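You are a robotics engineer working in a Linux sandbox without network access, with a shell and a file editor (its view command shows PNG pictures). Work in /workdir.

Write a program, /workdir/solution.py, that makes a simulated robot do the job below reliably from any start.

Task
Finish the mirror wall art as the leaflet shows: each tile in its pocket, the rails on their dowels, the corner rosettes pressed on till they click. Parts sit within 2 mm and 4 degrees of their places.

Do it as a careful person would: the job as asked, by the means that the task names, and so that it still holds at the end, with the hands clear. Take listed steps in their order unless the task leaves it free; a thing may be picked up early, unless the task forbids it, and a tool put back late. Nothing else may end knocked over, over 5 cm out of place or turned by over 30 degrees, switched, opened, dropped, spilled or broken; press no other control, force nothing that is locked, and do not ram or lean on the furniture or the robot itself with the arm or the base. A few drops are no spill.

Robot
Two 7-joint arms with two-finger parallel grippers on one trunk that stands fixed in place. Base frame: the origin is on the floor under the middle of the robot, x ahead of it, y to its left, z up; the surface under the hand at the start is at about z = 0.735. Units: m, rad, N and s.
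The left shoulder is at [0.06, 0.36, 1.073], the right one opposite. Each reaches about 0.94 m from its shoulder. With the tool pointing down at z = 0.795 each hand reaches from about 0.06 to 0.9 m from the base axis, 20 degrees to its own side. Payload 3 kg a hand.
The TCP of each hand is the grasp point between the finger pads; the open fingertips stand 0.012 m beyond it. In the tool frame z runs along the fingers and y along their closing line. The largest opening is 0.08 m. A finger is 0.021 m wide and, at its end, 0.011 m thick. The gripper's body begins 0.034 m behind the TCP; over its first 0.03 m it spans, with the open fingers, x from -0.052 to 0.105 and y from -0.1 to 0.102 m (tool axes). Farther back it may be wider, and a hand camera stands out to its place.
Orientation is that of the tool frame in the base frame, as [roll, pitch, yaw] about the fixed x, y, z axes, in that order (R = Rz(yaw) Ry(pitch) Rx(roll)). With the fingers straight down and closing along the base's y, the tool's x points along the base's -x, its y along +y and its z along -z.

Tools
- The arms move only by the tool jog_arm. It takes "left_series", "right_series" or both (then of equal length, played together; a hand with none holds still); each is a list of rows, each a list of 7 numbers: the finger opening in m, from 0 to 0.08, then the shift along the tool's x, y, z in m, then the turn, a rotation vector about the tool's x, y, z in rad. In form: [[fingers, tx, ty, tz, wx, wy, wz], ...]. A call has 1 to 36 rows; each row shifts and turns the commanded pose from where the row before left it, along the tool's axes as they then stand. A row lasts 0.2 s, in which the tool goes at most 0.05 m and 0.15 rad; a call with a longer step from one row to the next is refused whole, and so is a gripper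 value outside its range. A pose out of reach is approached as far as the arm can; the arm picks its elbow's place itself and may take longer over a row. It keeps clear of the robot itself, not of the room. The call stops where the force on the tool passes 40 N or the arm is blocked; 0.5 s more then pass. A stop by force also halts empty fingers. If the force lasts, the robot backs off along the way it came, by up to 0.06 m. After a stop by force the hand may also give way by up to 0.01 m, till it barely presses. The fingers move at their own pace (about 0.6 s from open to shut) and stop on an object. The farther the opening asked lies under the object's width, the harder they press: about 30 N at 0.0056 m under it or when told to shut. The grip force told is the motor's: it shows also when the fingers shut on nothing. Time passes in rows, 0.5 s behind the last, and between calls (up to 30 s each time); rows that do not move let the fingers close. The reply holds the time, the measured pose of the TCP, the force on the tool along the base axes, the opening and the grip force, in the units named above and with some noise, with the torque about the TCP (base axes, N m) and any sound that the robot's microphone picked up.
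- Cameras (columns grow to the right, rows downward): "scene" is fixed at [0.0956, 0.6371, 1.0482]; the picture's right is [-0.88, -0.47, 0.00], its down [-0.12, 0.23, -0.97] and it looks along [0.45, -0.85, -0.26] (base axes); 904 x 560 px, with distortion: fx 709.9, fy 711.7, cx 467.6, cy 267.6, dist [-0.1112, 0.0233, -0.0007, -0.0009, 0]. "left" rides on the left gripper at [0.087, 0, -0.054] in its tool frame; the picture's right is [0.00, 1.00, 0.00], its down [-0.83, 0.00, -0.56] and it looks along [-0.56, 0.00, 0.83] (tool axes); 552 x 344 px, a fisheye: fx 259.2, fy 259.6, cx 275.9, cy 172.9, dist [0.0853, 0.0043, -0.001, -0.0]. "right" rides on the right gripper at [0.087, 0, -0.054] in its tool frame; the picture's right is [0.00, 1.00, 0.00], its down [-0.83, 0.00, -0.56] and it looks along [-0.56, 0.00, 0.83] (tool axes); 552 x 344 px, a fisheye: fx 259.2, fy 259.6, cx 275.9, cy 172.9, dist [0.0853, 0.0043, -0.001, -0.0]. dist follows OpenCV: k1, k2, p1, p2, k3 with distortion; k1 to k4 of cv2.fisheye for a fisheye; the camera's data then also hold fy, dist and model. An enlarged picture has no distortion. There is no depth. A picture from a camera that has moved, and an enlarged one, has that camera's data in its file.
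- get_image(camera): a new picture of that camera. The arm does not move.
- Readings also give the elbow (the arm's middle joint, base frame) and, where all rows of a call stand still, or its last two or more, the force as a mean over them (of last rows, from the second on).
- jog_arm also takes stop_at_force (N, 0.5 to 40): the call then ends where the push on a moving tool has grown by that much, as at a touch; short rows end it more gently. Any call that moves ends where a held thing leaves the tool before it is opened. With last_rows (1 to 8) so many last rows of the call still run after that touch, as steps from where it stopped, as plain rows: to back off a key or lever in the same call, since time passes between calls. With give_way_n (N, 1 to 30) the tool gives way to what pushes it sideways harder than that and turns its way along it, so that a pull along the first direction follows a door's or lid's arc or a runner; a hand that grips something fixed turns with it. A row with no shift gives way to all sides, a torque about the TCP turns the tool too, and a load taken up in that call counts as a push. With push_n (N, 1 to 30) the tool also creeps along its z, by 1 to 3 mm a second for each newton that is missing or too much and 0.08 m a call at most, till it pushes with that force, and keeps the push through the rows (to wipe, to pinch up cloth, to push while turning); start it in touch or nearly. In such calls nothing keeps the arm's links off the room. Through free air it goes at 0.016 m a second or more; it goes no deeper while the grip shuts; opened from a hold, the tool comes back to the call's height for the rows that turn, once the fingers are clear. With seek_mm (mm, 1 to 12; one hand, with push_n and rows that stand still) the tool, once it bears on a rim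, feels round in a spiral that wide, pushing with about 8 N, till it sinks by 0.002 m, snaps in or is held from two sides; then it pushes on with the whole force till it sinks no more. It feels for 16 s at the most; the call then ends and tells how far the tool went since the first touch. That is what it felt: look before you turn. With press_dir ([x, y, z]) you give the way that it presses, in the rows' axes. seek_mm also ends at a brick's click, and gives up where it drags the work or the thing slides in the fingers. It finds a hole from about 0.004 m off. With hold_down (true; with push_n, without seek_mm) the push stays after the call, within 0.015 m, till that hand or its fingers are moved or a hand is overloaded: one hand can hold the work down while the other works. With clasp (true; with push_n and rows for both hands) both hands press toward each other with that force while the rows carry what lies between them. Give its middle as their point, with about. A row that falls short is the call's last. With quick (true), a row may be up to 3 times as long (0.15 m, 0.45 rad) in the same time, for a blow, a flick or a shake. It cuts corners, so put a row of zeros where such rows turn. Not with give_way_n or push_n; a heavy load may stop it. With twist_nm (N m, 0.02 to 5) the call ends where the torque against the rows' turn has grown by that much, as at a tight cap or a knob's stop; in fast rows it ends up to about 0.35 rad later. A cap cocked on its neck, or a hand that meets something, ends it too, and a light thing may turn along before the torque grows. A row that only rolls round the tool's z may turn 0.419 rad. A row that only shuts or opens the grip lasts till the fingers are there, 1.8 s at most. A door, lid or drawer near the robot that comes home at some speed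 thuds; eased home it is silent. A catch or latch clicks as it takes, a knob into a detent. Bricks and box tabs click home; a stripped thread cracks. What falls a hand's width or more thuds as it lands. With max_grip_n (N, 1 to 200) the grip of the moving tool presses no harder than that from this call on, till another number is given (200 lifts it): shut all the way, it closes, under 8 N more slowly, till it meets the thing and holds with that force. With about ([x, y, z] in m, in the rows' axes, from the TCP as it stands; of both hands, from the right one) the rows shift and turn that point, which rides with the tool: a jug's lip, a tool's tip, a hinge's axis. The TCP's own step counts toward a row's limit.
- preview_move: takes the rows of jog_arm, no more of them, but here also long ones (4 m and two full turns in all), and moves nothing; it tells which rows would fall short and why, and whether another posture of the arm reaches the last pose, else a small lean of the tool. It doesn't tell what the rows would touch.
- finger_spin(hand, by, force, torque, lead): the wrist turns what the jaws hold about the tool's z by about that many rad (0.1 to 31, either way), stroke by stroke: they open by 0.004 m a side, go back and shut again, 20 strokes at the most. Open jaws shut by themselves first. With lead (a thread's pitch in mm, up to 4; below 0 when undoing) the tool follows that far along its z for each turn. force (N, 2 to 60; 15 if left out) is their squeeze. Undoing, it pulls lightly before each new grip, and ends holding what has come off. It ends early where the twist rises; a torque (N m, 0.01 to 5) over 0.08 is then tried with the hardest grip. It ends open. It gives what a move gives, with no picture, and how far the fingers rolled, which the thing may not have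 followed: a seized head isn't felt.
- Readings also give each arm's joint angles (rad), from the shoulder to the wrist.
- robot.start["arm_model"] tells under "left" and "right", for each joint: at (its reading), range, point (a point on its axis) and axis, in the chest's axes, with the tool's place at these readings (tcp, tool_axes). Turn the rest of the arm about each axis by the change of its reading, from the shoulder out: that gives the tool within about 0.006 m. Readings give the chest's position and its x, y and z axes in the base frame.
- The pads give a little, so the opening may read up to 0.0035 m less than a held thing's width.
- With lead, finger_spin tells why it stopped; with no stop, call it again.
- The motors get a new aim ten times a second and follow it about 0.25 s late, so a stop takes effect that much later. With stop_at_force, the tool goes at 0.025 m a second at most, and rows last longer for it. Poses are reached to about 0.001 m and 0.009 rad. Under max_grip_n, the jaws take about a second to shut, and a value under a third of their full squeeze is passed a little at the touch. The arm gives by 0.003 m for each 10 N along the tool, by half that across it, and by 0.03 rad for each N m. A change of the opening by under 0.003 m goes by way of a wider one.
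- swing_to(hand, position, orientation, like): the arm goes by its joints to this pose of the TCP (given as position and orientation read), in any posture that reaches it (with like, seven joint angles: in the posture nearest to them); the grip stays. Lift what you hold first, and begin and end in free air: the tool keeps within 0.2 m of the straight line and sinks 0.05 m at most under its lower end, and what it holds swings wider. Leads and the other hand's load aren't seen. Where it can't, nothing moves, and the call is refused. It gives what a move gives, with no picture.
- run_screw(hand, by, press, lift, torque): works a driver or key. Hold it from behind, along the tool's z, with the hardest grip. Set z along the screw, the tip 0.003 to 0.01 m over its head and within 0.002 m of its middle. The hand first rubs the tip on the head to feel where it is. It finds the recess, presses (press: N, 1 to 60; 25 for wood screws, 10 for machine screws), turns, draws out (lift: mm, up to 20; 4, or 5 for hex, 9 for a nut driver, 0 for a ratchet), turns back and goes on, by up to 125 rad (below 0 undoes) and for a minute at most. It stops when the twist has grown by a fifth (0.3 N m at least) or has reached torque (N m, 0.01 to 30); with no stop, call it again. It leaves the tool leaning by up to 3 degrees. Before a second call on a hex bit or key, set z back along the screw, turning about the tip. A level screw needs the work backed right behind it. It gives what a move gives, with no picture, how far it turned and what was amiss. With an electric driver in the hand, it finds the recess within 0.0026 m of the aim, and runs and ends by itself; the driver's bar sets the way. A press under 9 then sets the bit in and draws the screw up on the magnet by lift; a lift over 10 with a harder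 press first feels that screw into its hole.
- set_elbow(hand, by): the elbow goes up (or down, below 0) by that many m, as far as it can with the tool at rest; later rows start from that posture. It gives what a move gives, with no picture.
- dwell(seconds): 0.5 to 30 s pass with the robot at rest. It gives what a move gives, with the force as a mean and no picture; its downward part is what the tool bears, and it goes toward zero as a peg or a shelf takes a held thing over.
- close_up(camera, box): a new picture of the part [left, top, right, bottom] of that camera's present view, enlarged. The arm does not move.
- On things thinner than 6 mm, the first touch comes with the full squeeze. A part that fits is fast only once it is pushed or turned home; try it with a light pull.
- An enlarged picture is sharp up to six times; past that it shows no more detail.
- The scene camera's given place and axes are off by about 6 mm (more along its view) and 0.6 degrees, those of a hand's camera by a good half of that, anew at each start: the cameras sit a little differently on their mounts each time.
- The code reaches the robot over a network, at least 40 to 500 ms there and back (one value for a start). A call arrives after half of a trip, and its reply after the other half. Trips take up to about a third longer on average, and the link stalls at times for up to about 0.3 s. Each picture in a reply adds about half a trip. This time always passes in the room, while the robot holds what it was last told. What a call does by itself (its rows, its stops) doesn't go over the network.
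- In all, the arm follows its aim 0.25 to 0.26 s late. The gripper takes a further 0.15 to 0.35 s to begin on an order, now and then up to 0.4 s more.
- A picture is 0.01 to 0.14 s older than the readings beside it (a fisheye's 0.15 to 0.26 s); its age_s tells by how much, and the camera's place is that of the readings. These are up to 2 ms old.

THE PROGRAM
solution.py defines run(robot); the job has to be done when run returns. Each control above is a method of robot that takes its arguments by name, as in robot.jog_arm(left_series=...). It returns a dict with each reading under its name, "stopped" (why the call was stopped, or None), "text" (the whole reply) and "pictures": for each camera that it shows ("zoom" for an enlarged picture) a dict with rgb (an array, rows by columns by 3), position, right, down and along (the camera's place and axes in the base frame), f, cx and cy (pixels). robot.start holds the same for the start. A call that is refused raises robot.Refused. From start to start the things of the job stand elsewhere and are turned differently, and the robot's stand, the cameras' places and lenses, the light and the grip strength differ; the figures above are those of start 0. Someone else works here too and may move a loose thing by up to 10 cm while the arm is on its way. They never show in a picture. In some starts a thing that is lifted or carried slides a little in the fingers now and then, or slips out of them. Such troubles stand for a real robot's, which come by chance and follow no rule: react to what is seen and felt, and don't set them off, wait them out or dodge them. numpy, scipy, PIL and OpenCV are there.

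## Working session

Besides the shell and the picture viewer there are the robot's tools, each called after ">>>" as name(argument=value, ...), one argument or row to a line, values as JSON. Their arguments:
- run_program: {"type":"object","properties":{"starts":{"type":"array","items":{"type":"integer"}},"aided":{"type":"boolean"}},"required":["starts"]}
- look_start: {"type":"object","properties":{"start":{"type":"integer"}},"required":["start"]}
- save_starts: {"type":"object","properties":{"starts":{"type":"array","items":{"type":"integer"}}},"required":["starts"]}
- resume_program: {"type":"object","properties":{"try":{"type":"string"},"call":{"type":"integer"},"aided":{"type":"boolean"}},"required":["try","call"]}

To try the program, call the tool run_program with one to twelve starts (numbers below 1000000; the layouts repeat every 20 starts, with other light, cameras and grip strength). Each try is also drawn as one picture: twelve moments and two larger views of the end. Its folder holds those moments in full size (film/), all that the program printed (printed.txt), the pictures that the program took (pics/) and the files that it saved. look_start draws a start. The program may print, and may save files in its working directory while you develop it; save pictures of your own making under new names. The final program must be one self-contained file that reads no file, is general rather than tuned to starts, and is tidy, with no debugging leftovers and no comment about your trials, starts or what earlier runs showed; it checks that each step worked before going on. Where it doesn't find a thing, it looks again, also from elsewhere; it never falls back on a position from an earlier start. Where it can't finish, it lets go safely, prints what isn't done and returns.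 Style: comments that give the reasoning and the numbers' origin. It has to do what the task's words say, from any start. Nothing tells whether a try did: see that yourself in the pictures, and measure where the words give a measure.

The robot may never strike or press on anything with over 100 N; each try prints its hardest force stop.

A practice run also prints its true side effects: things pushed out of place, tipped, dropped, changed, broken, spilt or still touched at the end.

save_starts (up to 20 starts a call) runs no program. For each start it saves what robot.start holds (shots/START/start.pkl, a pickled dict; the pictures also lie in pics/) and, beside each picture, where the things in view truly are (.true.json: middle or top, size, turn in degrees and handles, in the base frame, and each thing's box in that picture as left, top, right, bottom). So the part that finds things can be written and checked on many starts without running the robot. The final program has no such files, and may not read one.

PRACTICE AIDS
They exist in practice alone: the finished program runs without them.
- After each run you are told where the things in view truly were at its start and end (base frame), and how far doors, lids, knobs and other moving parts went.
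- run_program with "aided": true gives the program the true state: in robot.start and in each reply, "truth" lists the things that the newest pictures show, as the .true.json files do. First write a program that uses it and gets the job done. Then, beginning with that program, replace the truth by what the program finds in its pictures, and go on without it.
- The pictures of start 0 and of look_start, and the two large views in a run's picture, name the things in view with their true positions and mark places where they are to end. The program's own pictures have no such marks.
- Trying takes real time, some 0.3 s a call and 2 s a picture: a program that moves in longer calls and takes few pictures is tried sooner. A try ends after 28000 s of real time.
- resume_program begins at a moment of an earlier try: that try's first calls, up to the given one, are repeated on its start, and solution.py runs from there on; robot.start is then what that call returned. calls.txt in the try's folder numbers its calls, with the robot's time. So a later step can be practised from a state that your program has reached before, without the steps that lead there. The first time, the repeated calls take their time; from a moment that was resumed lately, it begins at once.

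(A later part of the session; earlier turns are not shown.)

```bash
cd /workdir; cat src/g_job.py
```

```text
# ---------------------------------------------------------------- the job

AMPLE = 0.025                                      # room for the links that covers the errors of the arm's model
ROOMY = 0.016                                      # more room than a twisted or a folded arm counts as having
PANEL_FOUND = 0.58                                 # the panel matches by 0.65 to 0.95, a wrong pose by 0.55 at most


def around(pose, half_x, half_y, z=0.0):
    """The corners of a patch to take a picture of."""
    return carry(pose, ring(rectangle(half_x, half_y), z))


class Job(Bench):
    """Each part is set by the hand that does it more easily; the other is parked meanwhile."""

    def __init__(self, robot):
        super().__init__([Arm(robot, "right"), Arm(robot, "left")])
        self.working, self.surveys = self.arms[1], 0
        self.setbacks = 0                          # since a part last went in
        self.open_seat = None                      # a seat that has been worked on but not yet been checked

    # ---- getting about

    def in_turn(self):
        return sorted(self.arms, key=lambda arm: arm is not self.working)

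    def turn_to(self, arm):
        if arm is not self.working:
            self.park(self.working)
            self.working = arm

    def park(self, arm):
        """On its own side, and higher than the other arm's wrist comes."""
        self.travel(arm, hand_pose((0.42, -0.4 * arm.mirror, 1.3), 0))

    def prepare(self, arm, goal, onward=(), need=0.0):
        """Gets the empty arm into a posture that leads to a goal and onward with the leeway needed, if there is one.

        The arm lets its elbow drift as it moves, and the wall may be only 0.23 m beside the shoulder.
        """
        way, stage, posture = self.route(arm, arm.pose, goal), arm.stage(goal), None
        leeway = self.leeway(arm, [*way, *onward]) if way else -1.0
        way = leeway < (AMPLE if onward else need) and self.route(arm, stage, goal)
        if way:
            postures = arm.postures(stage)
            leeways = self.leeway(arm, [stage, *way, *onward], postures).clip(None, 2 * AMPLE)
            if leeways.max() > (leeway + 3 * MM if leeway > need else need):
                leeway, posture = leeways.max(), postures[leeways.argmax()]
        if leeway > need:
            self.turn_to(arm)
        if posture is not None:
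            self.follow(arm, arm.stage(arm.pose))
            arm.swing(stage, posture)
        return leeway > need

    def follow(self, arm, goal, rest=2):
        """Goes the route to a goal. If a link would come too near to something, the elbow is raised when the hand is up."""
        way = self.route(arm, arm.pose, goal, arm.load, arm.held)
        if not way:
            raise Trouble(f"the {arm.side} hand finds no way")
        if self.leeway(arm, way) < -5 * MM:
            arm.move(way[0])
            arm.raise_elbow()
        arm.move(*way, rest=rest)

    def travel(self, arm, goal, rest=2):
        self.turn_to(arm)
        if self.room is None:                      # nothing is known yet, but the hands start high above it all
            return arm.move(goal, rest=rest)
        if not arm.load and not self.prepare(arm, goal):
            raise Trouble(f"the {arm.side} arm finds no way")
        self.follow(arm, goal, rest)

    def can_do(self, arm, goal, onward, need):
        """Makes the arm ready to go to a goal and onward, if it can do that and also get away again."""
        back = onward is not None and self.retreat(arm, [goal, *onward][-1])
        return bool(back and self.prepare(arm, goal, onward + back, need) and
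                    arm.can_follow(self.route(arm, arm.pose, goal) + onward + back[:1]))

    def look_at(self, pose, radius, skip, yaw=None):
        """A picture of the patch round a pose, if a hand gets there; with skip, from another place than before."""
        for need, arm in itertools.product((ROOMY, 0.0), self.in_turn()):
            poses = list(itertools.islice(self.vantages(arm, pose[:3, 3], radius, yaw), skip + 4))
            for vantage in poses[skip:] + poses[:skip]:
                if self.can_do(arm, vantage, [], need):
                    arm.grip = OPEN
                    self.travel(arm, vantage, rest=3)
                    return arm.look(carry(pose, ring(circle(radius, 8), 0.01)))
        return None

    def look_at_panel(self, pose, radius, skip, yaw):
        view = self.look_at(pose, radius, skip, yaw)
        if view is None:
            raise Trouble("there is no place to look at the panel from")
        return view

    # ---- finding things

    def survey(self):
        """Looks over the whole table from six places, a little others each time, and finds all that is on it."""
        arm, views = self.arms[0], []
        arm.grip, off = OPEN, 0.015 * (heading(0.8 + 2.4 * self.surveys) - heading(0.8))      # never farther out
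        self.surveys += 1
        for x, pitch, ys in ((0.52, 0.1, (-0.41, -0.16, 0.14)), (0.38, 0.38, (0.14, -0.16, -0.41))):
            for y in ys:
                pose = hand_pose((0, 0, 0), 0, toward(np.pi, pitch))
                self.travel(arm, shifted(pose, off + (x, y, 1.16) - carry(pose, MOUNT[:3, 3])), rest=3)
                views.append(arm.look())
        self.room = Room(views)
        known, self.panel = self.panel, self.room.panel_guess()
        self.room.find_leaflets(self.panel)
        self.find_panel([self.panel, self.panel @ flat(0, 0, np.pi, 0)] + ([] if known is None else [known]))
        if arm.mount is MOUNT:
            self.calibrate(arm)
            for view in views:
                view.mount = arm.mount
            self.room = Room(views)
        self.room.find_leaflets(self.panel)
        if self.arms[1].mount is MOUNT:
            self.calibrate(self.arms[1])
        if self.open_seat:
            self.check()
        self.things = find_things(views, self.room, panel_with(self.filled), self.panel, self.wanted())

    def wanted(self):
        return [shape for shape in SHAPES if any(seat.shape is shape and seat not in self.filled for seat in SEATS)]

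    def find_panel(self, guesses):
        """Its outline is the same when turned by a half; only the pockets tell which way round it lies."""
        for skip in range(3):
            view = self.look_at_panel(self.panel, 0.17, skip, 0.0)
            spread = sliding(0.01, 0.05, 0.01, 0.02) if view.mount is MOUNT else sliding(0.01, 0.05)
            pose, match = max((fit_pose(view, panel_with(self.filled), guess, spread, sliding(0.015, 0.04, 1.6 * spread[2]))
                               for guess in guesses), key=lambda fit: fit[1])
            if match > PANEL_FOUND:
                self.panel = flat(*pose[:2, 3], yaw_of(pose))
                return
        raise Trouble("the panel is not found")

    def calibrate(self, arm):
        """Finds how the camera really sits on a hand, from four views of the panel at several yaws and pitches.

        The first arm's views also fix the panel's pose; the second then needs less variety.
        """
        target, sightings, known = self.panel[:3, 3] + UP * 0.02, [], arm is not self.arms[0]
        for by, pitch, distance in ((1.2, 0.1, 0.26), (-0.3, 0.1, 0.22), (0, 0.55, 0.3), (-1.5, 0.45, 0.26),
                                    (-0.7, 0.0, 0.3), (0.6, 0.0, 0.3), (0, 0.25, 0.26), (0, -0.15, 0.28)):
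            vantage = camera_pose(target, distance, arm.bearing(target) + by * arm.mirror, pitch)
            if len(sightings) < 4 and arm.strain(vantage) < 0.5 and self.can_do(arm, vantage, [], 0.0):
                self.travel(arm, vantage, rest=4)
                view = arm.look(around(self.panel, 0.135, 0.1, 0.02))
                pose, match = fit_pose(view, PANEL, self.panel, sliding(0.01, 0.05, 0.01, 0.02), sliding(0.015, 0.03, 0.016))
                sightings += [(view, pose)] * (match > PANEL_FOUND)
        mount, panel, error = calibrate(sightings, self.panel, known)
        if len(sightings) < 3 - known or error > 1.0:              # good views agree within 0.45 pixels
            raise Trouble(f"the {arm.side} camera's views of the panel do not agree")
        arm.mount, self.panel = mount, panel

    def track_panel(self, view, covers=()):
        """The panel is light and slides under a part that is led in, so each picture of it corrects its pose.

        Shadows beside the tiles can mimic a shift of 3 mm, so a large one has to fit clearly better.
        """
        model, covers = panel_with(self.filled), view.fingers() + list(covers)
        pose, match = fit_pose(view, model, self.panel, sliding(0.5 * MM, 0.003), (), covers)
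        slid, better = fit_pose(view, model, self.panel, sliding(2 * MM, 0.01), sliding(4 * MM, 0.015), covers)
        if better > match + 0.08:
            pose, match = slid, better
        if match < PANEL_FOUND - 0.12:             # from so near, few of its edges are in sight, and those in shadow
            raise Trouble("the panel has moved")
        self.panel = pose

    def inspect(self, thing):
        """Settles by a close look what a thing is and where it stands."""
        shapes = [shape for shape in self.wanted() if (shape.kind == "rail") == thing.is_rail]
        shapes = [thing.shape] if thing.doubt > 0.01 else shapes   # a wide search also meets other parts
        spot = thing.pose[:3, 3] if thing.match > GOOD else np.array([*thing.spot[:2], TABLE])
        view = self.look_at(frame(spot), (0.14 if thing.is_rail else 0.06) + thing.doubt / 2, thing.looks)
        if view is None:
            guesses = []
        elif thing.is_rail:
            guesses = identify(view, shapes, spot, 0.028 + thing.doubt, yaw_of(thing.pose), 0.12 + 6 * thing.doubt)
        else:
            guesses = identify(view, shapes, spot, 0.014 + thing.doubt)
        thing.looks += 1
        if guesses and guesses[0][0] > GOOD:
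            thing.guesses, (thing.match, thing.shape, pose) = guesses, guesses[0]
            thing.stands_at(pose)
            thing.settled = len(guesses) < 2 or thing.match > guesses[1][0] + 0.05 or thing.looks > 2
        elif thing.looks > 1 and thing.match > GOOD + 0.1:
            raise Trouble(f"the {thing.shape.name} has been moved")
        elif thing.looks > 1:
            thing.guesses, thing.shape, thing.settled = [], None, True

    def candidates(self, seats):
        """The things that belong in these seats, one by one. Rails lie in a row toward the wall and go from its open end."""
        needed, left = [seat.shape for seat in seats], list(self.things)
        rails = needed[0].kind == "rail"

        def promise(thing):
            if thing.settled or thing.is_rail != rails:
                return thing.match * (thing.shape in needed)
            # Glare may have hidden a thing's shape, but nothing that lies among our parts is left out.
            guesses = [match - 2 * (thing.match - match) for match, shape, _ in thing.guesses if shape in needed]
            return max([match for match in guesses if match > GOOD - 0.1] + [0.01 / apart(thing.spot, self.panel[:3, 3])])

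        while needed and any(map(promise, left)):
            thing = max(filter(promise, left), key=lambda thing: min(promise(thing), GOOD) + 0.01 * (thing.spot[1] if rails else promise(thing)))
            if thing.settled:
                left.remove(thing)
                needed.remove(thing.shape)
                yield thing
            else:
                self.inspect(thing)

    # ---- handling

    def rehearse(self, thing, ways, need):
        """The first of the best few ways that its arm can really follow; that arm is made ready for it."""
        for arm, (_, grip, opening, goal, seat) in itertools.islice(ways, 16):
            pick = thing.pose @ grip
            if self.can_do(arm, pick, self.route(arm, pick, goal @ grip, thing, inverse(grip)), need):
                return arm, grip, opening, goal, seat
        return None

    def take(self, arm, thing, grip, opening):
        shape, arm.grip = thing.shape, opening
        self.travel(arm, shifted(thing.pose @ grip, UP * HOVER), rest=3)
        view = arm.look(around(thing.pose, min(shape.radius, 0.07) + 0.015, 0.045, 0.01))
        # From here a rail's ends are out of sight, so the close look's value along it stands.
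        free = np.array([shape.kind != "rail", 1, 0, 0, 0, bool(shape.period) / shape.radius])
        pose, match = fit_pose(view, shape, thing.pose, 2 * MM * free, 4 * MM * free)
        if match < GOOD:
            raise Trouble(f"the {shape.name} has been moved")
        thing.stands_at(pose)
        arm.move(shifted(pose @ grip, UP * (HOVER - 8 * MM)))
        arm.settle(shifted(pose @ grip, UP * (HOVER - 8 * MM)))
        self.grasp(arm, thing, pose, grip)

    def grasp(self, arm, thing, pose, grip):
        """From right above it, takes hold of a thing that stands at a pose."""
        shape = thing.shape
        if arm.lower(arm.position[2] - (pose @ grip)[2, 3], 6, 3 * MM):
            raise Trouble(f"something is in the way of the fingers at the {shape.name}")
        arm.settle(pose @ grip)
        arm.fingers(0)
        if abs(arm.opening - shape.width + 1.5 * MM) > 2.5 * MM:   # the pads give about 1.5 mm
            raise Trouble(f"the fingers have missed the {shape.name}")
        # The fingers centre the part between them and square it; along them it stays where it stood.
        arm.load, arm.held = thing, inverse(grip)
        arm.held[[0, 2], 3] = (inverse(arm.pose) @ pose)[[0, 2], 3]

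    def look_in_hand(self, arm, touched=False):
        """A picture past the held part; corrects the part's pose if it has slid between the pads.

        One picture tells a slide along the fingers poorly from a slide across them, so the height
        is freed only if the part has clearly moved, and stays as it is if a touch has given it.
        """
        shape, view = arm.load.shape, arm.look()
        square = flat(0, 0, 0 if shape.period else yaw_and_lean(inverse(arm.held))[0], 0)      # x along the pads
        pose, along = view.tool @ arm.held @ square, shape.name != "long rail"                 # its ends are out of sight
        fit, match = fit_pose(view, shape, pose, [2 * MM * along, 0.2 * MM, 0, 0, 0, 0.003], [3 * MM * along, 0, 0, 0, 0, 0])
        if touched or apart(fit[:3, 3], pose[:3, 3]) > 0.8 * MM or match < 0.7:
            free = np.array([along, 0, not touched, 0, 15, 0])
            slid, better = fit_pose(view, shape, pose, 3 * MM * free + [0, 0.2 * MM, 0.5 * MM, 0, 0, 0.003], 8 * MM * free)
            fit = slid if better > match + 0.03 else fit
        arm.held = inverse(view.tool) @ fit @ inverse(square)
        return view

    def let_go(self, arm):
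        """Opens by 2 mm a side, which is what the next row of tiles leaves, and rises."""
        arm.load = None
        arm.fingers(arm.opening + 5.5 * MM)
        arm.move(shifted(arm.pose, UP * HOVER), step=0.015, rest=1)

    def set_down(self, arm, goal):
        """Stands the held thing on the table."""
        self.travel(arm, shifted(goal @ inverse(arm.held), UP * 0.02))
        arm.lower(0.026, 4, 3 * MM)
        arm.load.moved_to(goal, 5 * MM)
        self.let_go(arm)

    def drag(self, arm, thing, tool, opening, shift):
        arm.grip = opening
        self.travel(arm, shifted(tool, UP * 0.015))
        arm.settle(shifted(tool, UP * 0.015))
        if opening:
            arm.lower(0.015, 3)
            arm.jog(arm.rows([shifted(arm.pose, shift)], 4 * MM), stop_at_force=12)
            arm.move(shifted(arm.pose, -0.05 * shift), step=4 * MM, rest=1)       # off the rail, not to lift its edge
        elif arm.lower(0.02, 2) and abs(arm.position[2] - tool[2, 3]) < 4 * MM:
            # The arm's steps make the push waver by 3 N, so it takes about 10 N to keep a steady hold.
            start, down = arm.pose, [float(value) for value in -arm.pose[2, :3]]
            arm.jog(arm.rows([start] * 4 + [shifted(start, shift)], 4 * MM), push_n=10, press_dir=down)
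        else:
            raise Trouble(f"the fingers have missed the {thing.shape.name}")
        share = 0.9 if opening else 0.5            # pressing fingers may slide by any part of the stroke
        thing.moved_to(shifted(thing.pose, share * shift), (1 - share) * np.linalg.norm(shift))
        arm.move(shifted(arm.pose, UP * 0.02), step=5 * MM)

    def bring_near(self, thing, need):
        """Moves a thing that can't go straight to its seat, by a grasp or else by a pull; returns whether it could."""
        for arm in self.in_turn():
            way = self.rehearse(thing, zip(itertools.repeat(arm), self.onto_table(arm, thing)), need)
            if way:
                self.take(arm, thing, *way[1:3])
                self.set_down(arm, way[3])
                return True
        for arm in self.in_turn():
            for tool, opening, shift in itertools.islice(self.drags(arm, thing, self.setbacks), 40):
                if self.can_do(arm, tool, [shifted(tool, shift)], need):
                    self.drag(arm, thing, tool, opening, shift)
                    return True
        return False

    def insert(self, arm, seat, goal):
        """Leads the held part into its seat and lets go. Its bevel takes up 2 mm; where that is not
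        enough, the touch gives its true height, and a new picture then gives its place."""
        shape, rests = seat.shape, RESTS[seat.shape.kind]
        place, arm.clicked = inverse(self.panel) @ goal, False
        self.travel(arm, shifted(goal @ inverse(arm.held), UP * (CRUISE - 0.01 - goal[2, 3])), rest=3)
        view = self.look_in_hand(arm)
        self.track_panel(view, [shape.hull.at(view.tool @ arm.held)])
        self.open_seat = seat
        for x, y in ((0, 0), (0, 0), (2, 0), (-2, 0), (0, 1.5), (0, -1.5), (4, 0), (-4, 0), (6.5, 0), (-6.5, 0)):
            goal = self.panel @ place
            above = goal @ flat(x * MM, y * MM, 0, rests[-1] + 2.5 * MM) @ inverse(arm.held)
            if not arm.jog(arm.rows([above], 5 * MM), stop_at_force=6):
                arm.settle(above)
            elif arm.position[2] > above[2, 3] + 5 * MM:
                raise Trouble(f"something lies on the seat of the {shape.name}")
            if self.push_home(arm, seat, goal):
                return
            # It has come to rest above its seat, sunk in by about half its bevel.
            pose = arm.pose @ arm.held
            error = min(goal[2, 3] + np.array(rests) - 0.8 * MM - pose[2, 3], key=abs)
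            arm.held = inverse(arm.pose) @ shifted(pose, UP * error)
            arm.move(shifted(arm.pose, UP * 8 * MM), step=4 * MM, rest=3)
            view = self.look_in_hand(arm, touched=True)
            self.track_panel(view, [shape.hull.at(view.tool @ arm.held)])
        raise Trouble(f"the {shape.name} does not go in")

    def push_home(self, arm, seat, goal):
        """Lowers the held part with a light hand; returns whether it went in."""
        entry = RESTS[seat.shape.kind][0]

        def left():
            return (arm.pose @ arm.held)[2, 3] - goal[2, 3]

        # A bevel that leads the part aside may stop the first, lightest push.
        for force in (4, 7):
            if left() > 1.2 * MM:
                arm.lower(left() + (0.5 * MM if seat.shape.kind != "rosette" else 0), force)
        if seat.shape.kind == "rosette":           # it clicks at about 6 N, 1 mm above its seat
            for force in (12, 20, 30):
                if left() < entry / 2 and not arm.clicked:
                    arm.lower(left() + force * 0.3 * MM, force)
            return arm.clicked or left() < 2 * MM
        # A tile that has slid down between the pads ends as high as one on the rim, so the picture decides.
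        return left() < 0.45 * entry or (seat.shape.kind == "tile" and self.sits(arm.look(), seat))

    def sits(self, view, seat):
        """Whether the picture shows the part in its seat. One that rides high looks shifted by nearly as much."""
        shape, pose = seat.shape, self.panel @ seat.pose
        covers = view.fingers() + [solid.at(self.panel) for solid in panel_with(set(self.filled) - {seat}).solids]
        swing = bool(shape.period) / shape.radius
        fit, match = fit_pose(view, shape, pose, sliding(2 * MM, 2 * MM * swing), sliding(4 * MM, 3 * MM * swing), covers)
        return match > GOOD and np.linalg.norm(carry(fit, shape.corners) - carry(pose, shape.corners), axis=1).max() < 1.7 * MM

    def check(self, clicked=False):
        """Looks at the seat last worked on, a rail's from the side; returns whether its part is in it."""
        seat, shape = self.open_seat, self.open_seat.shape
        for skip in range(3):
            pose = self.panel @ seat.pose
            yaw = wrap(2 * yaw_of(pose) + np.pi) / 2 if shape.kind == "rail" else yaw_and_lean(self.working.pose)[0]
            view = self.look_at_panel(pose, max(0.09, shape.radius + 0.02), skip, yaw)
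            self.track_panel(view, [shape.hull.at(pose)])
            if clicked or self.sits(view, seat):
                self.filled.append(seat)
                break
        self.open_seat = None
        return seat in self.filled

    def mount_next(self):
        """Puts one more part of the leaflet's present step in place, or else brings one nearer.

        A cramped arm is used only if moving the part does not help.
        """
        empty, awkward = [seat for seat in SEATS if seat not in self.filled], []
        for thing in self.candidates([seat for seat in empty if seat.step == empty[0].step]):
            if self.mount(thing, ROOMY if thing.moves < 2 else 0.0):
                return
            awkward.append(thing)
        for act, need in ((self.bring_near, ROOMY), (self.mount, 0.0), (self.bring_near, 0.0)):
            if any(act(thing, need) for thing in awkward):
                return
        raise Trouble(f"no part for step {empty[0].step} is " + ("within reach" if awkward else "found"))

    def mount(self, thing, need):
        """Takes a thing straight to its seat; returns whether an arm has a way for that."""
        ways = [(arm, way) for arm in self.arms for way in self.onto_seats(arm, thing, thing.pose)[:8]]
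        way = self.rehearse(thing, sorted(ways, key=lambda item: item[1][0] + 0.4 * (item[0] is not self.working)), need)
        if not way:
            return False
        arm, grip, opening, goal, seat = way
        self.take(arm, thing, grip, opening)
        self.insert(arm, seat, goal)
        left_at, clicked = arm.pose, arm.clicked
        self.let_go(arm)
        self.things.remove(thing)
        if self.check(clicked):
            return True
        # It rides high, or it is not the part it seemed to be: it is taken out just as it was left.
        arm.grip = thing.shape.width + 6 * MM
        self.travel(arm, shifted(left_at, UP * HOVER))
        arm.settle(shifted(left_at, UP * HOVER))
        self.grasp(arm, thing, left_at @ inverse(grip), grip)
        raise Trouble(f"the {seat.shape.name} is not in its seat")

    def free_hands(self):
        """Stands what a hand holds back where it came from, and takes the hand up."""
        arm = self.working
        if arm.load:
            try:
                self.set_down(arm, arm.load.pose)
            except Trouble:
                if arm.load:                       # there is no way back, so it is put down where the hand is
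                    arm.lower(arm.position[2] - TABLE, 4, 3 * MM)
                    self.let_go(arm)
        if arm.position[2] < CRUISE + 0.03:
            arm.grip = max(arm.grip, arm.opening + 5.5 * MM) if arm.opening > 5 * MM else arm.grip
            arm.fingers(arm.grip)
            arm.move(shifted(arm.pose, UP * 0.05), step=0.01)

    def work(self):
        """Follows the leaflet step by step. After any trouble the table is surveyed anew."""
        known = False
        while len(self.filled) < len(SEATS) and self.setbacks < 18:
            try:
                if not known:
                    self.free_hands()
                    self.survey()
                    known = True
                else:
                    done = len(self.filled)
                    self.mount_next()
                    self.setbacks = 0 if len(self.filled) > done else self.setbacks + 1
            except Trouble as trouble:
                print(f"Looking again: {trouble}.")
                known, self.setbacks = False, self.setbacks + 2


def run(robot):
    job = Job(robot)
    try:
        job.work()
    except robot.Refused as refusal:
        print("The robot refused a call:", refusal)
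    try:
        job.free_hands()
        job.park(job.working)
    except (Trouble, robot.Refused) as trouble:
        print("While clearing the hands:", trouble)
    missing = [seat.shape.name for seat in SEATS if seat not in job.filled]
    print("Not done: " + ", ".join(missing) if missing else "The wall art is finished.")
```

```bash
cd /workdir; cat src/a_geom.py src/b_kit.py src/f_plan.py
```

```text
import functools
import itertools

import cv2
import numpy as np
from scipy import ndimage
from scipy.optimize import least_squares
from scipy.spatial import ConvexHull
from scipy.spatial.transform import Rotation

MM = 0.001
TABLE = 0.735                      # height of the table top, from the robot's description
UP = np.array([0.0, 0.0, 1.0])


# ---------------------------------------------------------------- geometry

def frame(position=(0, 0, 0), axes=np.eye(3)):
    """A pose as a 4 x 4 matrix."""
    pose = np.eye(4)
    pose[:3, :3], pose[:3, 3] = axes, position
    return pose


def turn(vector):
    return Rotation.from_rotvec(vector).as_matrix()


def turn_of(axes):
    return Rotation.from_matrix(axes[:3, :3]).as_rotvec()


def nudge(six):
    """The pose that shifts by the first three numbers and turns by the last three."""
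    return frame(six[:3], turn(six[3:6]))


def inverse(pose):
    return frame(-pose[:3, :3].T @ pose[:3, 3], pose[:3, :3].T)


def carry(pose, points):
    return np.asarray(points) @ pose[:3, :3].T + pose[:3, 3]


def flat(x, y, yaw=0.0, z=TABLE):
    """The pose of a thing that stands upright."""
    return frame((x, y, z), turn(UP * yaw))


def yaw_of(pose):
    return np.arctan2(pose[1, 0], pose[0, 0])


def shifted(pose, by):
    return frame(pose[:3, 3] + by, pose[:3, :3])


def wrap(angle):
    return (angle + np.pi) % (2 * np.pi) - np.pi


def heading(angle):
    return np.array([np.cos(angle), np.sin(angle), 0.0])


def apart(a, b):
    """Distance between two points, seen from above."""
    return float(np.hypot(a[0] - b[0], a[1] - b[1]))


def ring(outline, z):
    return np.c_[outline, np.full(len(outline), z)]


def rectangle(half_x, half_y):
    return np.array([[-half_x, -half_y], [half_x, -half_y], [half_x, half_y], [-half_x, half_y]])


def circle(radius, count=24):
    angles = np.arange(count) * 2 * np.pi / count
    return radius * np.c_[np.cos(angles), np.sin(angles)]


def inset(outline, by):
    """A counter-clockwise convex outline with each side moved inward."""
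    ahead = np.roll(outline, -1, 0) - outline
    after = ahead[:, ::-1] * [-1, 1] / np.linalg.norm(ahead, axis=1)[:, None]
    before = np.roll(after, 1, 0)
    return outline + by * (before + after) / (1 + (before * after).sum(1))[:, None]


def sides(points):
    return list(zip(points, np.roll(points, -1, 0)))


def chop(lines, length):
    """Cuts lines into short pieces; the picture is asked about each piece on its own."""
    pieces = []
    for a, b in lines:
        points = np.linspace(a, b, max(1, round(np.linalg.norm(b - a) / length)) + 1)
        pieces += zip(points[:-1], points[1:])
    return np.array(pieces)


class Solid:
    """A convex body, kept as its corners and its planes (outward normal, offset)."""

    def __init__(self, corners, planes=None):
        self.corners = np.asarray(corners, float)
        self.planes = np.unique(ConvexHull(self.corners).equations.round(7), axis=0) if planes is None else planes
        self.box = self.corners.min(0), self.corners.max(0)

    def at(self, pose):
        return Solid(carry(pose, self.corners), self.planes @ inverse(pose))

    def heights(self, points):
        return points @ self.planes[:, :3].T + self.planes[:, 3]

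    def bends_at(self, point):
        """Whether a point of the surface lies on an edge."""
        return np.ptp(self.planes[np.abs(self.heights(point)) < 1e-6, :3], axis=0).max() > 0.01

    def gap(self, other):
        """A distance that the two bodies keep at the least; below 0 they may overlap."""
        return max(self.heights(other.corners).min(0).max(), other.heights(self.corners).min(0).max())

    def hides(self, eye, points, skin=0.15 * MM):
        """Which of the points the body covers. The skin keeps its own front edges in sight."""
        start, end = self.heights(points) + skin, self.heights(eye)[..., None, :] + skin
        share = start / np.where(start == end, 1e-12, start - end)
        enters = np.where(start > 0, np.where(end < 0, share, np.inf), 0).max(-1)
        leaves = np.where(end > 0, np.where(start < 0, share, -np.inf), 1).min(-1)
        return enters < leaves


def block(xs, ys, zs):
    return Solid(np.array(list(itertools.product(xs, ys, zs))))


def column(points, bottom, top):
    """The upright solid that stands on the outline of these points."""
    outline = points[ConvexHull(points[:, :2]).vertices, :2]
    return Solid(np.vstack([ring(outline, bottom), ring(outline, top)]))


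# ---------------------------------------------------------------- the kit
# All measures of the kit, in mm, are taken from calibrated close-ups of its parts. The panel's
# frame has its origin under the panel's middle, x along its length and z up, as the leaflet draws it.

BASE, FACE = (148.5, 108.5, 9), (125, 85, 21.4)    # half length, half width, height of the rim
LEDGE, POCKET_FLOOR = 9, 16                        # the heights at which rails and rosettes, and tiles, sit
PLAY = 0.6                                         # on each side of a tile
ROW_TURN = np.radians(12)
# Leaflet step, colour, the row's offset and width, then the pocket's middle along the row,
# its length at half width, and the slant of its two ends in degrees.
TILES = [
    (2, "silver", 0, 30, -76.45, 40.6, 25, -25),
    (2, "gold", 0, 30, -26.06, 51.7, -25, 11),
    (2, "silver", 0, 30, 24.05, 39.6, 11, -31),
    (2, "black", 0, 30, 72.4, 48.65, -31, 18),
    (3, "gold", 42, 20, -73.05, 37.7, -27, 31),
    (3, "black", 42, 20, -34.05, 31.7, 31, -21.5),
    (3, "silver", 42, 20, 10.0, 47.65, -22, 35),
    (4, "black", -43, 24, -15.0, 45.8, -30, 18.5),
    (4, "silver", -43, 24, 28.6, 32.6, 18.5, 40),
    (4, "gold", -43, 24, 71.55, 44.8, 40, -22),
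]
# Every part has a 1.5 mm bevel at its foot that leads it in; from above it is never seen.
TILE_RINGS = [(0, 1.5), (0, 12.4), (1.6, 14)]      # inset and height
RAIL_RINGS = [(9, 1.6), (9, 19.2), (5.4, 22)]      # half width and height
LONG_RAIL, SHORT_RAIL = 243, 163
STUD = (136, 96)                                   # the rails' dowels stand on the lines between the studs
ROSETTE_RINGS = [[(13, 1), (13, 23.3)],            # radius and height: stem, cap and gem
                 [(18, 23.3), (18, 31.5), (16.5, 33)],
                 [(13.4, 34.6), (7.8, 38.2)]]
# How far above its seat a part can come to rest: on the pocket's rim, on the dowels, on the stud or the rails' ends.
RESTS = {"tile": [5.4 * MM], "rail": [9 * MM], "rosette": [13 * MM, 22 * MM]}


class Model:
    """A thing's shape: the edges that a picture can show, and the solids that it fills."""

    def __init__(self, edges, solids, faint=3.0):
        self.edges, self.solids = edges, solids
        self.faint = faint                         # the slope of colour, per pixel, that counts as half an edge


class Shape(Model):
    """One sort of part, with its origin under its middle and x along its length."""

    def __init__(self, kind, name, colour, layers, period):
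        layers = [[points * MM for points in rings] for rings in layers]
        solids = [Solid(np.vstack(rings)) for rings in layers]
        lines = [line for rings in layers for points in rings for line in sides(points)]
        if period:
            lines += [line for lower, upper in zip(layers[0], layers[0][1:]) for line in zip(lower, upper)]
            lines = [line for line in lines if solids[0].bends_at(np.mean(line, 0))]
        super().__init__(chop(lines, (3.5 if kind == "tile" else 5) * MM), solids)
        self.kind, self.name, self.colour = kind, name, colour
        self.period = period                       # the turn after which it looks the same, 0 if round
        self.corners = np.vstack([solid.corners for solid in solids])
        self.width, self.height = np.ptp(self.corners[:, 1]), self.corners[:, 2].max()
        self.radius = np.hypot(*self.corners[:, :2].T).max()
        self.hull = column(self.corners, 0, self.height)


class Seat:
    """A place on the panel, the shape that belongs there and the leaflet's step that puts it there."""

    def __init__(self, step, shape, pose):
        self.step, self.shape, self.pose = step, shape, pose


def build_kit():
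    """The panel's model and its seats in the leaflet's order."""
    seats, lines = [], []
    for step, colour, offset, width, middle, length, left, right in TILES:
        half, slants = width / 2 + PLAY, np.tan(np.radians([left, right]))
        pocket = np.array([[-length / 2 - half * slants[0], -half], [length / 2 - half * slants[1], -half],
                           [length / 2 + half * slants[1], half], [-length / 2 + half * slants[0], half]])
        rings = [ring(inset(pocket, PLAY + by), z) for by, z in TILE_RINGS]
        tile = Shape("tile", f"{colour} tile {np.ptp(rings[0][:, 0]):.0f} x {width}", colour, [rings], 2 * np.pi)
        pose = flat(0, 0, ROW_TURN, 0) @ flat(middle * MM, offset * MM, 0, POCKET_FLOOR * MM)
        seats.append(Seat(step, tile, pose))
        lines += sides(carry(pose, ring(pocket, FACE[2] - POCKET_FLOOR) * MM))
    for name, length, (x, y), yaw in (("long rail", LONG_RAIL, (0, STUD[1]), 0),
                                      ("short rail", SHORT_RAIL, (STUD[0], 0), np.pi / 2)):
        rail = Shape("rail", name, "gold", [[ring(rectangle(length / 2, half), z) for half, z in RAIL_RINGS]], np.pi)
        seats += [Seat(5, rail, flat(side * x * MM, side * y * MM, yaw, LEDGE * MM)) for side in (1, -1)]
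    rosette = Shape("rosette", "rosette", "gold", [[ring(circle(r), z) for r, z in rings] for rings in ROSETTE_RINGS], 0)
    seats += [Seat(6, rosette, flat(x * MM, y * MM, 0, LEDGE * MM)) for x, y in rectangle(*STUD)]
    slabs = [[ring(rectangle(x, y), z) * MM for z in (0, top)] for x, y, top in (BASE, FACE)]
    lines += sides(slabs[1][1]) + sides(slabs[0][1]) + sides(slabs[0][0])
    return Model(chop(lines, 7 * MM), [Solid(np.vstack(rings)) for rings in slabs], faint=7.0), seats


PANEL, SEATS = build_kit()
SHAPES = list(dict.fromkeys(seat.shape for seat in SEATS))


def panel_with(seats):
    """The model of the panel with the parts in these seats. Tiles have play, so their edges are left out."""
    edges = [carry(seat.pose, seat.shape.edges[::2]) for seat in seats if seat.shape.kind != "tile"]
    return Model(np.vstack([PANEL.edges] + edges),
                 PANEL.solids + [solid.at(seat.pose) for seat in seats for solid in seat.shape.solids], PANEL.faint)



# ---------------------------------------------------------------- planning

HOVER = 0.03                                       # the last look before a grasp is from this far above it
# Fingertips above a part's foot: as low as the panel's face and the rails allow when the part is seated.
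TIPS = {"tile": 6.8 * MM, "rail": 13.6 * MM, "rosette": 24 * MM}
SLIDING = 0.55                                     # friction of the parts on the table, felt while dragging one


def tips_down(yaw, bearing, lean):
    """A leaning tool whose shut fingers have the middle of their lowest edge at the origin."""
    tool = hand_pose((0, 0, 0), yaw, toward(bearing, lean))
    tips = carry(tool, np.vstack([pad.corners for pad in finger_solids(0)[:2]]))
    return shifted(tool, -tips[tips[:, 2] < tips[:, 2].min() + 0.1 * MM].mean(0))


@functools.lru_cache
def grips(shape, ferrying):
    """The tool's poses in a part's frame, each with a cost. The fingers close across the parallel sides.

    For reach the hand may lean, best with the camera's side raised. A part that is only moved on the
    table may be taken lower down and at more of a slant.
    """
    yaws = np.arange(0, 2 * np.pi, np.pi if shape.period else np.pi / 8)
    alongs = {"tile": (5,), "rail": (12, 24, 45, 65) if ferrying else (12, 24), "rosette": ()}[shape.kind]
    leans = np.arange(-4, 7) / 8 if ferrying else (0, 0.25) if shape.kind == "tile" else (0, 0.25, 0.5)
    tips, found = 3 * MM if ferrying and shape.kind != "rosette" else TIPS[shape.kind], []
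    for yaw, along, lean in itertools.product(yaws, [0, *alongs, *-np.array(alongs)], leans):
        tool = hand_pose((along * MM, 0, 0), yaw, toward(yaw + np.pi, lean))
        tool = shifted(tool, UP * (tips - carry(tool, finger_solids(0)[0].corners)[:, 2].min()))
        if clearance([solid.at(tool) for solid in HAND], [shape.hull], 3 * MM) >= 3 * MM:
            found.append((3 * abs(along) * MM / shape.radius + (3 if shape.kind == "tile" else 1) * abs(lean), tool))
    return found


class Bench:
    """What is known of the table, and the ways to move in it. Nothing in here moves the robot."""

    def __init__(self, arms):
        self.arms = arms
        self.pillars = [column(arm.shoulder + ring(circle(0.08, 8), 0), 0, arm.shoulder[2] + 0.07) for arm in arms]
        self.room = self.panel = None
        self.things, self.filled = [], []

    def fixtures(self):
        return [self.room.wall] + self.room.leaflets + self.pillars

    def loose(self, but=None):
        return [thing.solid for thing in self.things if thing is not but]

    def built(self):
        """The panel and the parts on it."""
        return ([solid.at(self.panel) for solid in PANEL.solids] +
                [seat.shape.hull.at(self.panel @ seat.pose) for seat in self.filled])

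    def obstacles(self, but=None):
        return self.fixtures() + self.loose(but) + self.built() + [self.room.slab]

    def margin(self, solids, obstacles):
        """The room to spare, up to 4 mm. The arm is good to 1.5 mm; wall and leaflets are known to 3 mm."""
        return min(clearance(solids, self.fixtures(), 8.5 * MM) - 3 * MM, clearance(solids, obstacles, 5.5 * MM)) - 1.5 * MM

    def route(self, arm, start, goal, thing=None, held=None):
        """Up, across and down, or None if there is no room. The hand turns on the way, or else at a place
        where it can: at either end, in the open, or drawn back from between the leaflets."""
        body, obstacles = HAND + finger_solids(OPEN) + ([thing.shape.hull.at(held)] if thing else []), self.obstacles(thing)

        def room(poses):
            return min(clearance([solid.at(pose) for solid in body], obstacles, 0.012) for pose in poses)

        ends = first, last = [shifted(pose, UP * max(0.0, CRUISE - min(solid.at(pose).box[0][2] for solid in body)))
                              for pose in (start, goal)]
        height, strain = max(first[2, 3], last[2, 3]), max(0.1, *map(arm.strain, ends))
        places = [last[:3, 3], first[:3, 3], (first + last)[:3, 3] / 2, (0.42, -0.2, height + 0.03)]
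        places += [end[:3, 3] - 0.2 * heading(bearing) for end in ends if end[0, 3] > 0.5 for bearing in (0, 0.35, -0.35)]
        best, chosen, most = -np.inf, None, room(ends)
        for stops in [[]] + [[frame((*place[:2], max(height, place[2])), end[:3, :3]) for end in ends] for place in places]:
            poses = arm.along([first, *stops, last])
            spare = room(poses)
            score = spare - 0.016 * np.clip(max(map(arm.strain, poses)) - strain, 0, 0.5)
            if spare > min(4 * MM, most - 1 * MM) and score > best + 1 * MM:
                best, chosen = score, [first, *stops, last, goal]
            if best >= most:
                break
        return chosen

    def retreat(self, arm, pose):
        """The way from a pose back to the stage, where the arm can change its posture."""
        return self.route(arm, pose, arm.stage(pose))

    def leeway(self, arm, way, postures=None):
        """The room that the arm's links have to spare on a way: from its present posture, or from each of others."""
        if postures is None:
            return self.leeway(arm, [arm.pose, *way], arm.joints[None])[0]
        return arm.linkage.play(postures, arm.along(way), self.obstacles(arm.load))

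    def vantages(self, arm, target, radius, yaw=None):
        """Poses from which the camera has a thing of this size in sight, the nearest and steepest first."""
        yaw, obstacles = arm.bearing(target) if yaw is None else yaw, self.obstacles()
        for farther, (by, pitch) in itertools.product((0, 0.06, 0.14), (
                (0, 0.3), (0.6, 0.1), (-0.6, 0.1), (0, 0.0), (1.3, 0.1), (-1.3, 0.1), (0, 0.65), (0, -0.25),
                (2.2, 0.0), (0, 1.0), (1.0, 1.0))):
            pose = camera_pose(target, 0.15 + radius + farther, yaw + by, pitch)
            if arm.strain(pose) < 0.1 and clearance(hand_solids(pose, OPEN), obstacles, 0.015) >= 0.015:
                yield pose

    def picks(self, arm, thing, pose, ferrying=False):
        """The ways to take a thing that stands at a pose, as (cost, grip, opening), the best first."""
        found, obstacles = [], self.obstacles(thing)
        for cost, grip in grips(thing.shape, ferrying):
            strain = arm.strain(pose @ grip)
            for spare in (12 * MM, 6 * MM, 4 * MM) if strain < 1 else ():
                opening = thing.shape.width + spare
                margin = self.margin(hand_solids(pose @ grip, opening), obstacles)
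                if margin > 0:
                    found.append((cost + strain - (margin + spare / 3) / (4 * MM), grip, opening))
                    break
        return sorted(found, key=lambda item: item[0])

    def onto_seats(self, arm, thing, pose):
        """The ways from a pose straight to an empty seat, as (cost, grip, opening, goal, seat), the best first."""
        shape, ways, obstacles = thing.shape, [], self.loose(thing) + [self.room.slab]
        seats = [seat for seat in SEATS if seat.shape is shape and seat not in self.filled]
        for (cost, grip, opening), seat, yaw in itertools.product(
                self.picks(arm, thing, pose), seats, np.arange(0, 6.28, shape.period or np.pi / 4)):
            goal = self.panel @ seat.pose @ flat(0, 0, yaw, 0)
            strain, turning = arm.strain(goal @ grip), abs(arm.wrist_yaw(goal @ grip) - arm.wrist_yaw(pose @ grip))
            if strain < 1:
                ways.append((cost + strain + 0.1 * turning, grip, opening, goal, seat))
        found = []
        for cost, grip, opening, goal, seat in sorted(ways, key=lambda item: item[0]):
            margin = self.margin(hand_solids(goal @ grip, shape.width + 5 * MM), obstacles)
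            if margin > 0:
                found.append((cost - margin / (4 * MM), grip, opening, goal, seat))
            if len(found) >= 12:
                break
        return sorted(found, key=lambda item: item[0])

    def on_table(self, thing, pose):
        """Whether the thing would stand well within the table's edges and off everything else."""
        hull = thing.shape.hull.at(pose)
        return (self.room.has(self.room.inland, carry(pose, 0.7 * thing.shape.corners)).all() and
                clearance([hull], self.fixtures() + self.loose(thing) + self.built(), 0.012) >= 0.012)

    def handy(self, thing, pose):
        """Whether from there one of the arms takes the thing to a seat with ease."""
        return self.on_table(thing, pose) and any(max(arm.strain(pose @ grip), arm.strain(goal @ grip)) < 0.3 for arm in self.arms
                                                  for _, grip, _, goal, _ in self.onto_seats(arm, thing, pose))

    def onto_table(self, arm, thing):
        """The ways to stand a thing at a handy place, the nearest first; they have no seat themselves."""
        picks, obstacles = self.picks(arm, thing, thing.pose, True)[:4], self.obstacles(thing)
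        spots = [thing.pose[:2, 3], *itertools.product(np.arange(0.26, 0.68, 0.04), np.arange(-0.5, 0.25, 0.04))]
        yaws = yaw_of(thing.pose) + np.array([0, 1, -1, 2, -2, 3, -3, 4]) * np.pi / 4
        for spot, yaw in itertools.product(sorted(spots, key=lambda spot: apart(spot, thing.spot)), yaws) if picks else ():
            goal = flat(*spot, yaw)
            if not self.on_table(thing, goal):
                continue
            ways = [(cost, grip, opening, goal, None) for cost, grip, opening in picks if arm.strain(goal @ grip) < 0.3
                    and self.margin(hand_solids(goal @ grip, opening), obstacles) > 0]
            if ways and self.handy(thing, goal):
                yield ways[0]

    def touches(self, arm, thing, way, lean):
        """The ways to set the fingertips' lowest edge to a thing for a pull, as (tool, opening).

        For a pull square to a long side, open fingers hook behind that side. Otherwise shut fingers press
        on the top, behind its middle, since the table's friction tips the thing forward.
        Leaning by over 0.8 rad the fingers slide on a rail's top, so they then bear on the bevel behind it.
        """
        shape, opening = thing.shape, 0.0
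        top, share = carry(thing.pose, UP * shape.height), np.sin(way - yaw_of(thing.pose))
        back = yaw_of(thing.pose) - np.sign(share) * np.pi / 2
        tools = [tips_down(yaw, back, lean) for yaw in (back, back + np.pi)]
        if shape.period and abs(share) > 0.99:
            spots = [top + heading(back) * (shape.width / 2 + by) - UP * 7 * MM for by in (3 * MM, 0.5 * MM) if lean < 1]
            opening = 0.03 if shape.kind == "rail" else 8 * MM
        elif shape.kind == "rail":
            behind = SLIDING * shape.height * abs(share) - 4.5 * MM        # the force's line stays well within the foot
            edge = top + heading(back) * behind if lean < 0.8 else top + heading(back) * 7.5 * MM - UP * 1.5 * MM
            spots = [edge + thing.pose[:3, 0] * along for along in (0, 0.04, -0.04, 0.065, -0.065)]
        else:
            spots = [top - heading(way) * (4 * MM if shape.kind == "tile" else 7 * MM)]
            tools = [tips_down(yaw, yaw + quarter * np.pi / 2, lean)
                     for quarter in (2, 0, 1, 3) for yaw in arm.bearing(top) + np.arange(24) * np.pi / 12]
        tools = [shifted(tool, spot) for spot in spots for tool in tools]
        return [(tool, opening) for tool in tools if self.can_pull(arm, thing, tool, opening)]

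    def can_pull(self, arm, thing, tool, opening):
        """A pull is a last resort, so the hand may pass 2.5 mm from the wall and 5 mm from loose things,
        and the fingers 1 mm nearer still."""
        solids = [solid.at(tool) for solid in HAND + finger_solids(opening, -1 * MM)]
        return (arm.strain(tool) < 1 and self.margin(solids, self.obstacles(thing)) > -2 * MM and
                clearance(solids, self.loose(thing) + self.built(), 5 * MM) >= 5 * MM)

    def drags(self, arm, thing, tries):
        """Ways to pull a thing toward the open, as (tool, opening, shift).

        First come those to a handy place, then those to where it can be grasped, then any that gains ground.
        Pressing fingers may slide, so a hook counts threefold, and each new try begins with another lean.
        """
        shape, pose, obstacles = thing.shape, thing.pose, self.fixtures() + self.loose(thing) + self.built()
        inward = (0.45, -0.15, TABLE) - pose[:3, 3]
        pulls = itertools.product(np.arange(16) * 22.5 - 180, (0.1, 0.075, 0.05, 0.03))
        leans = 0.2, 0.45, 0.1, 0.3, 0.6, 0.7
        if shape.kind == "rail":
            inward, leans = pose[:3, 1] * (pose[:3, 1] @ inward), (0.3, 0.5, 0.7, 0.85, 0.95, 1.05)
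            # Pressing fingers slide off the narrow top when they have gone about 20 mm across.
            pulls = [(side * angle, length) for side in (1, -1) for angle, length in (
                (90, 0.1), (90, 0.075), (90, 0.05), (90, 0.03), (35, 0.04), (145, 0.04), (15, 0.075), (165, 0.075))]
        pulls = [(yaw_of(pose) + np.radians(angle), length, 3 if abs(angle) == 90 else 1) for angle, length in pulls]
        pulls.sort(key=lambda pull: -pull[2] * pull[1] * heading(pull[0]) @ inward)
        touches = functools.cache(functools.partial(self.touches, arm, thing))

        def steps(way, length):
            return np.outer(np.arange(length, 0.005, -0.01), heading(way))

        @functools.cache
        def rank(way, length):
            end = shifted(pose, length * heading(way))
            if clearance([shape.hull.at(shifted(pose, step)) for step in steps(way, length)], obstacles, 4 * MM) < 4 * MM:
                return None
            if self.handy(thing, end):
                return 0
            if heading(way) @ inward <= 0 or end[0, 3] < self.room.front + 0.025:
                return None
            return 1 if any(self.picks(hand, thing, end, True) for hand in self.arms) else 2

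        for best, (way, length, _), lean in itertools.product(range(3), pulls, np.roll(leans, -tries)):
            for tool, opening in touches(way, lean) if rank(way, length) == best else ():
                if all(self.can_pull(arm, thing, shifted(tool, step), opening) for step in steps(way, length)):
                    yield tool, opening, length * heading(way)
                    break
```

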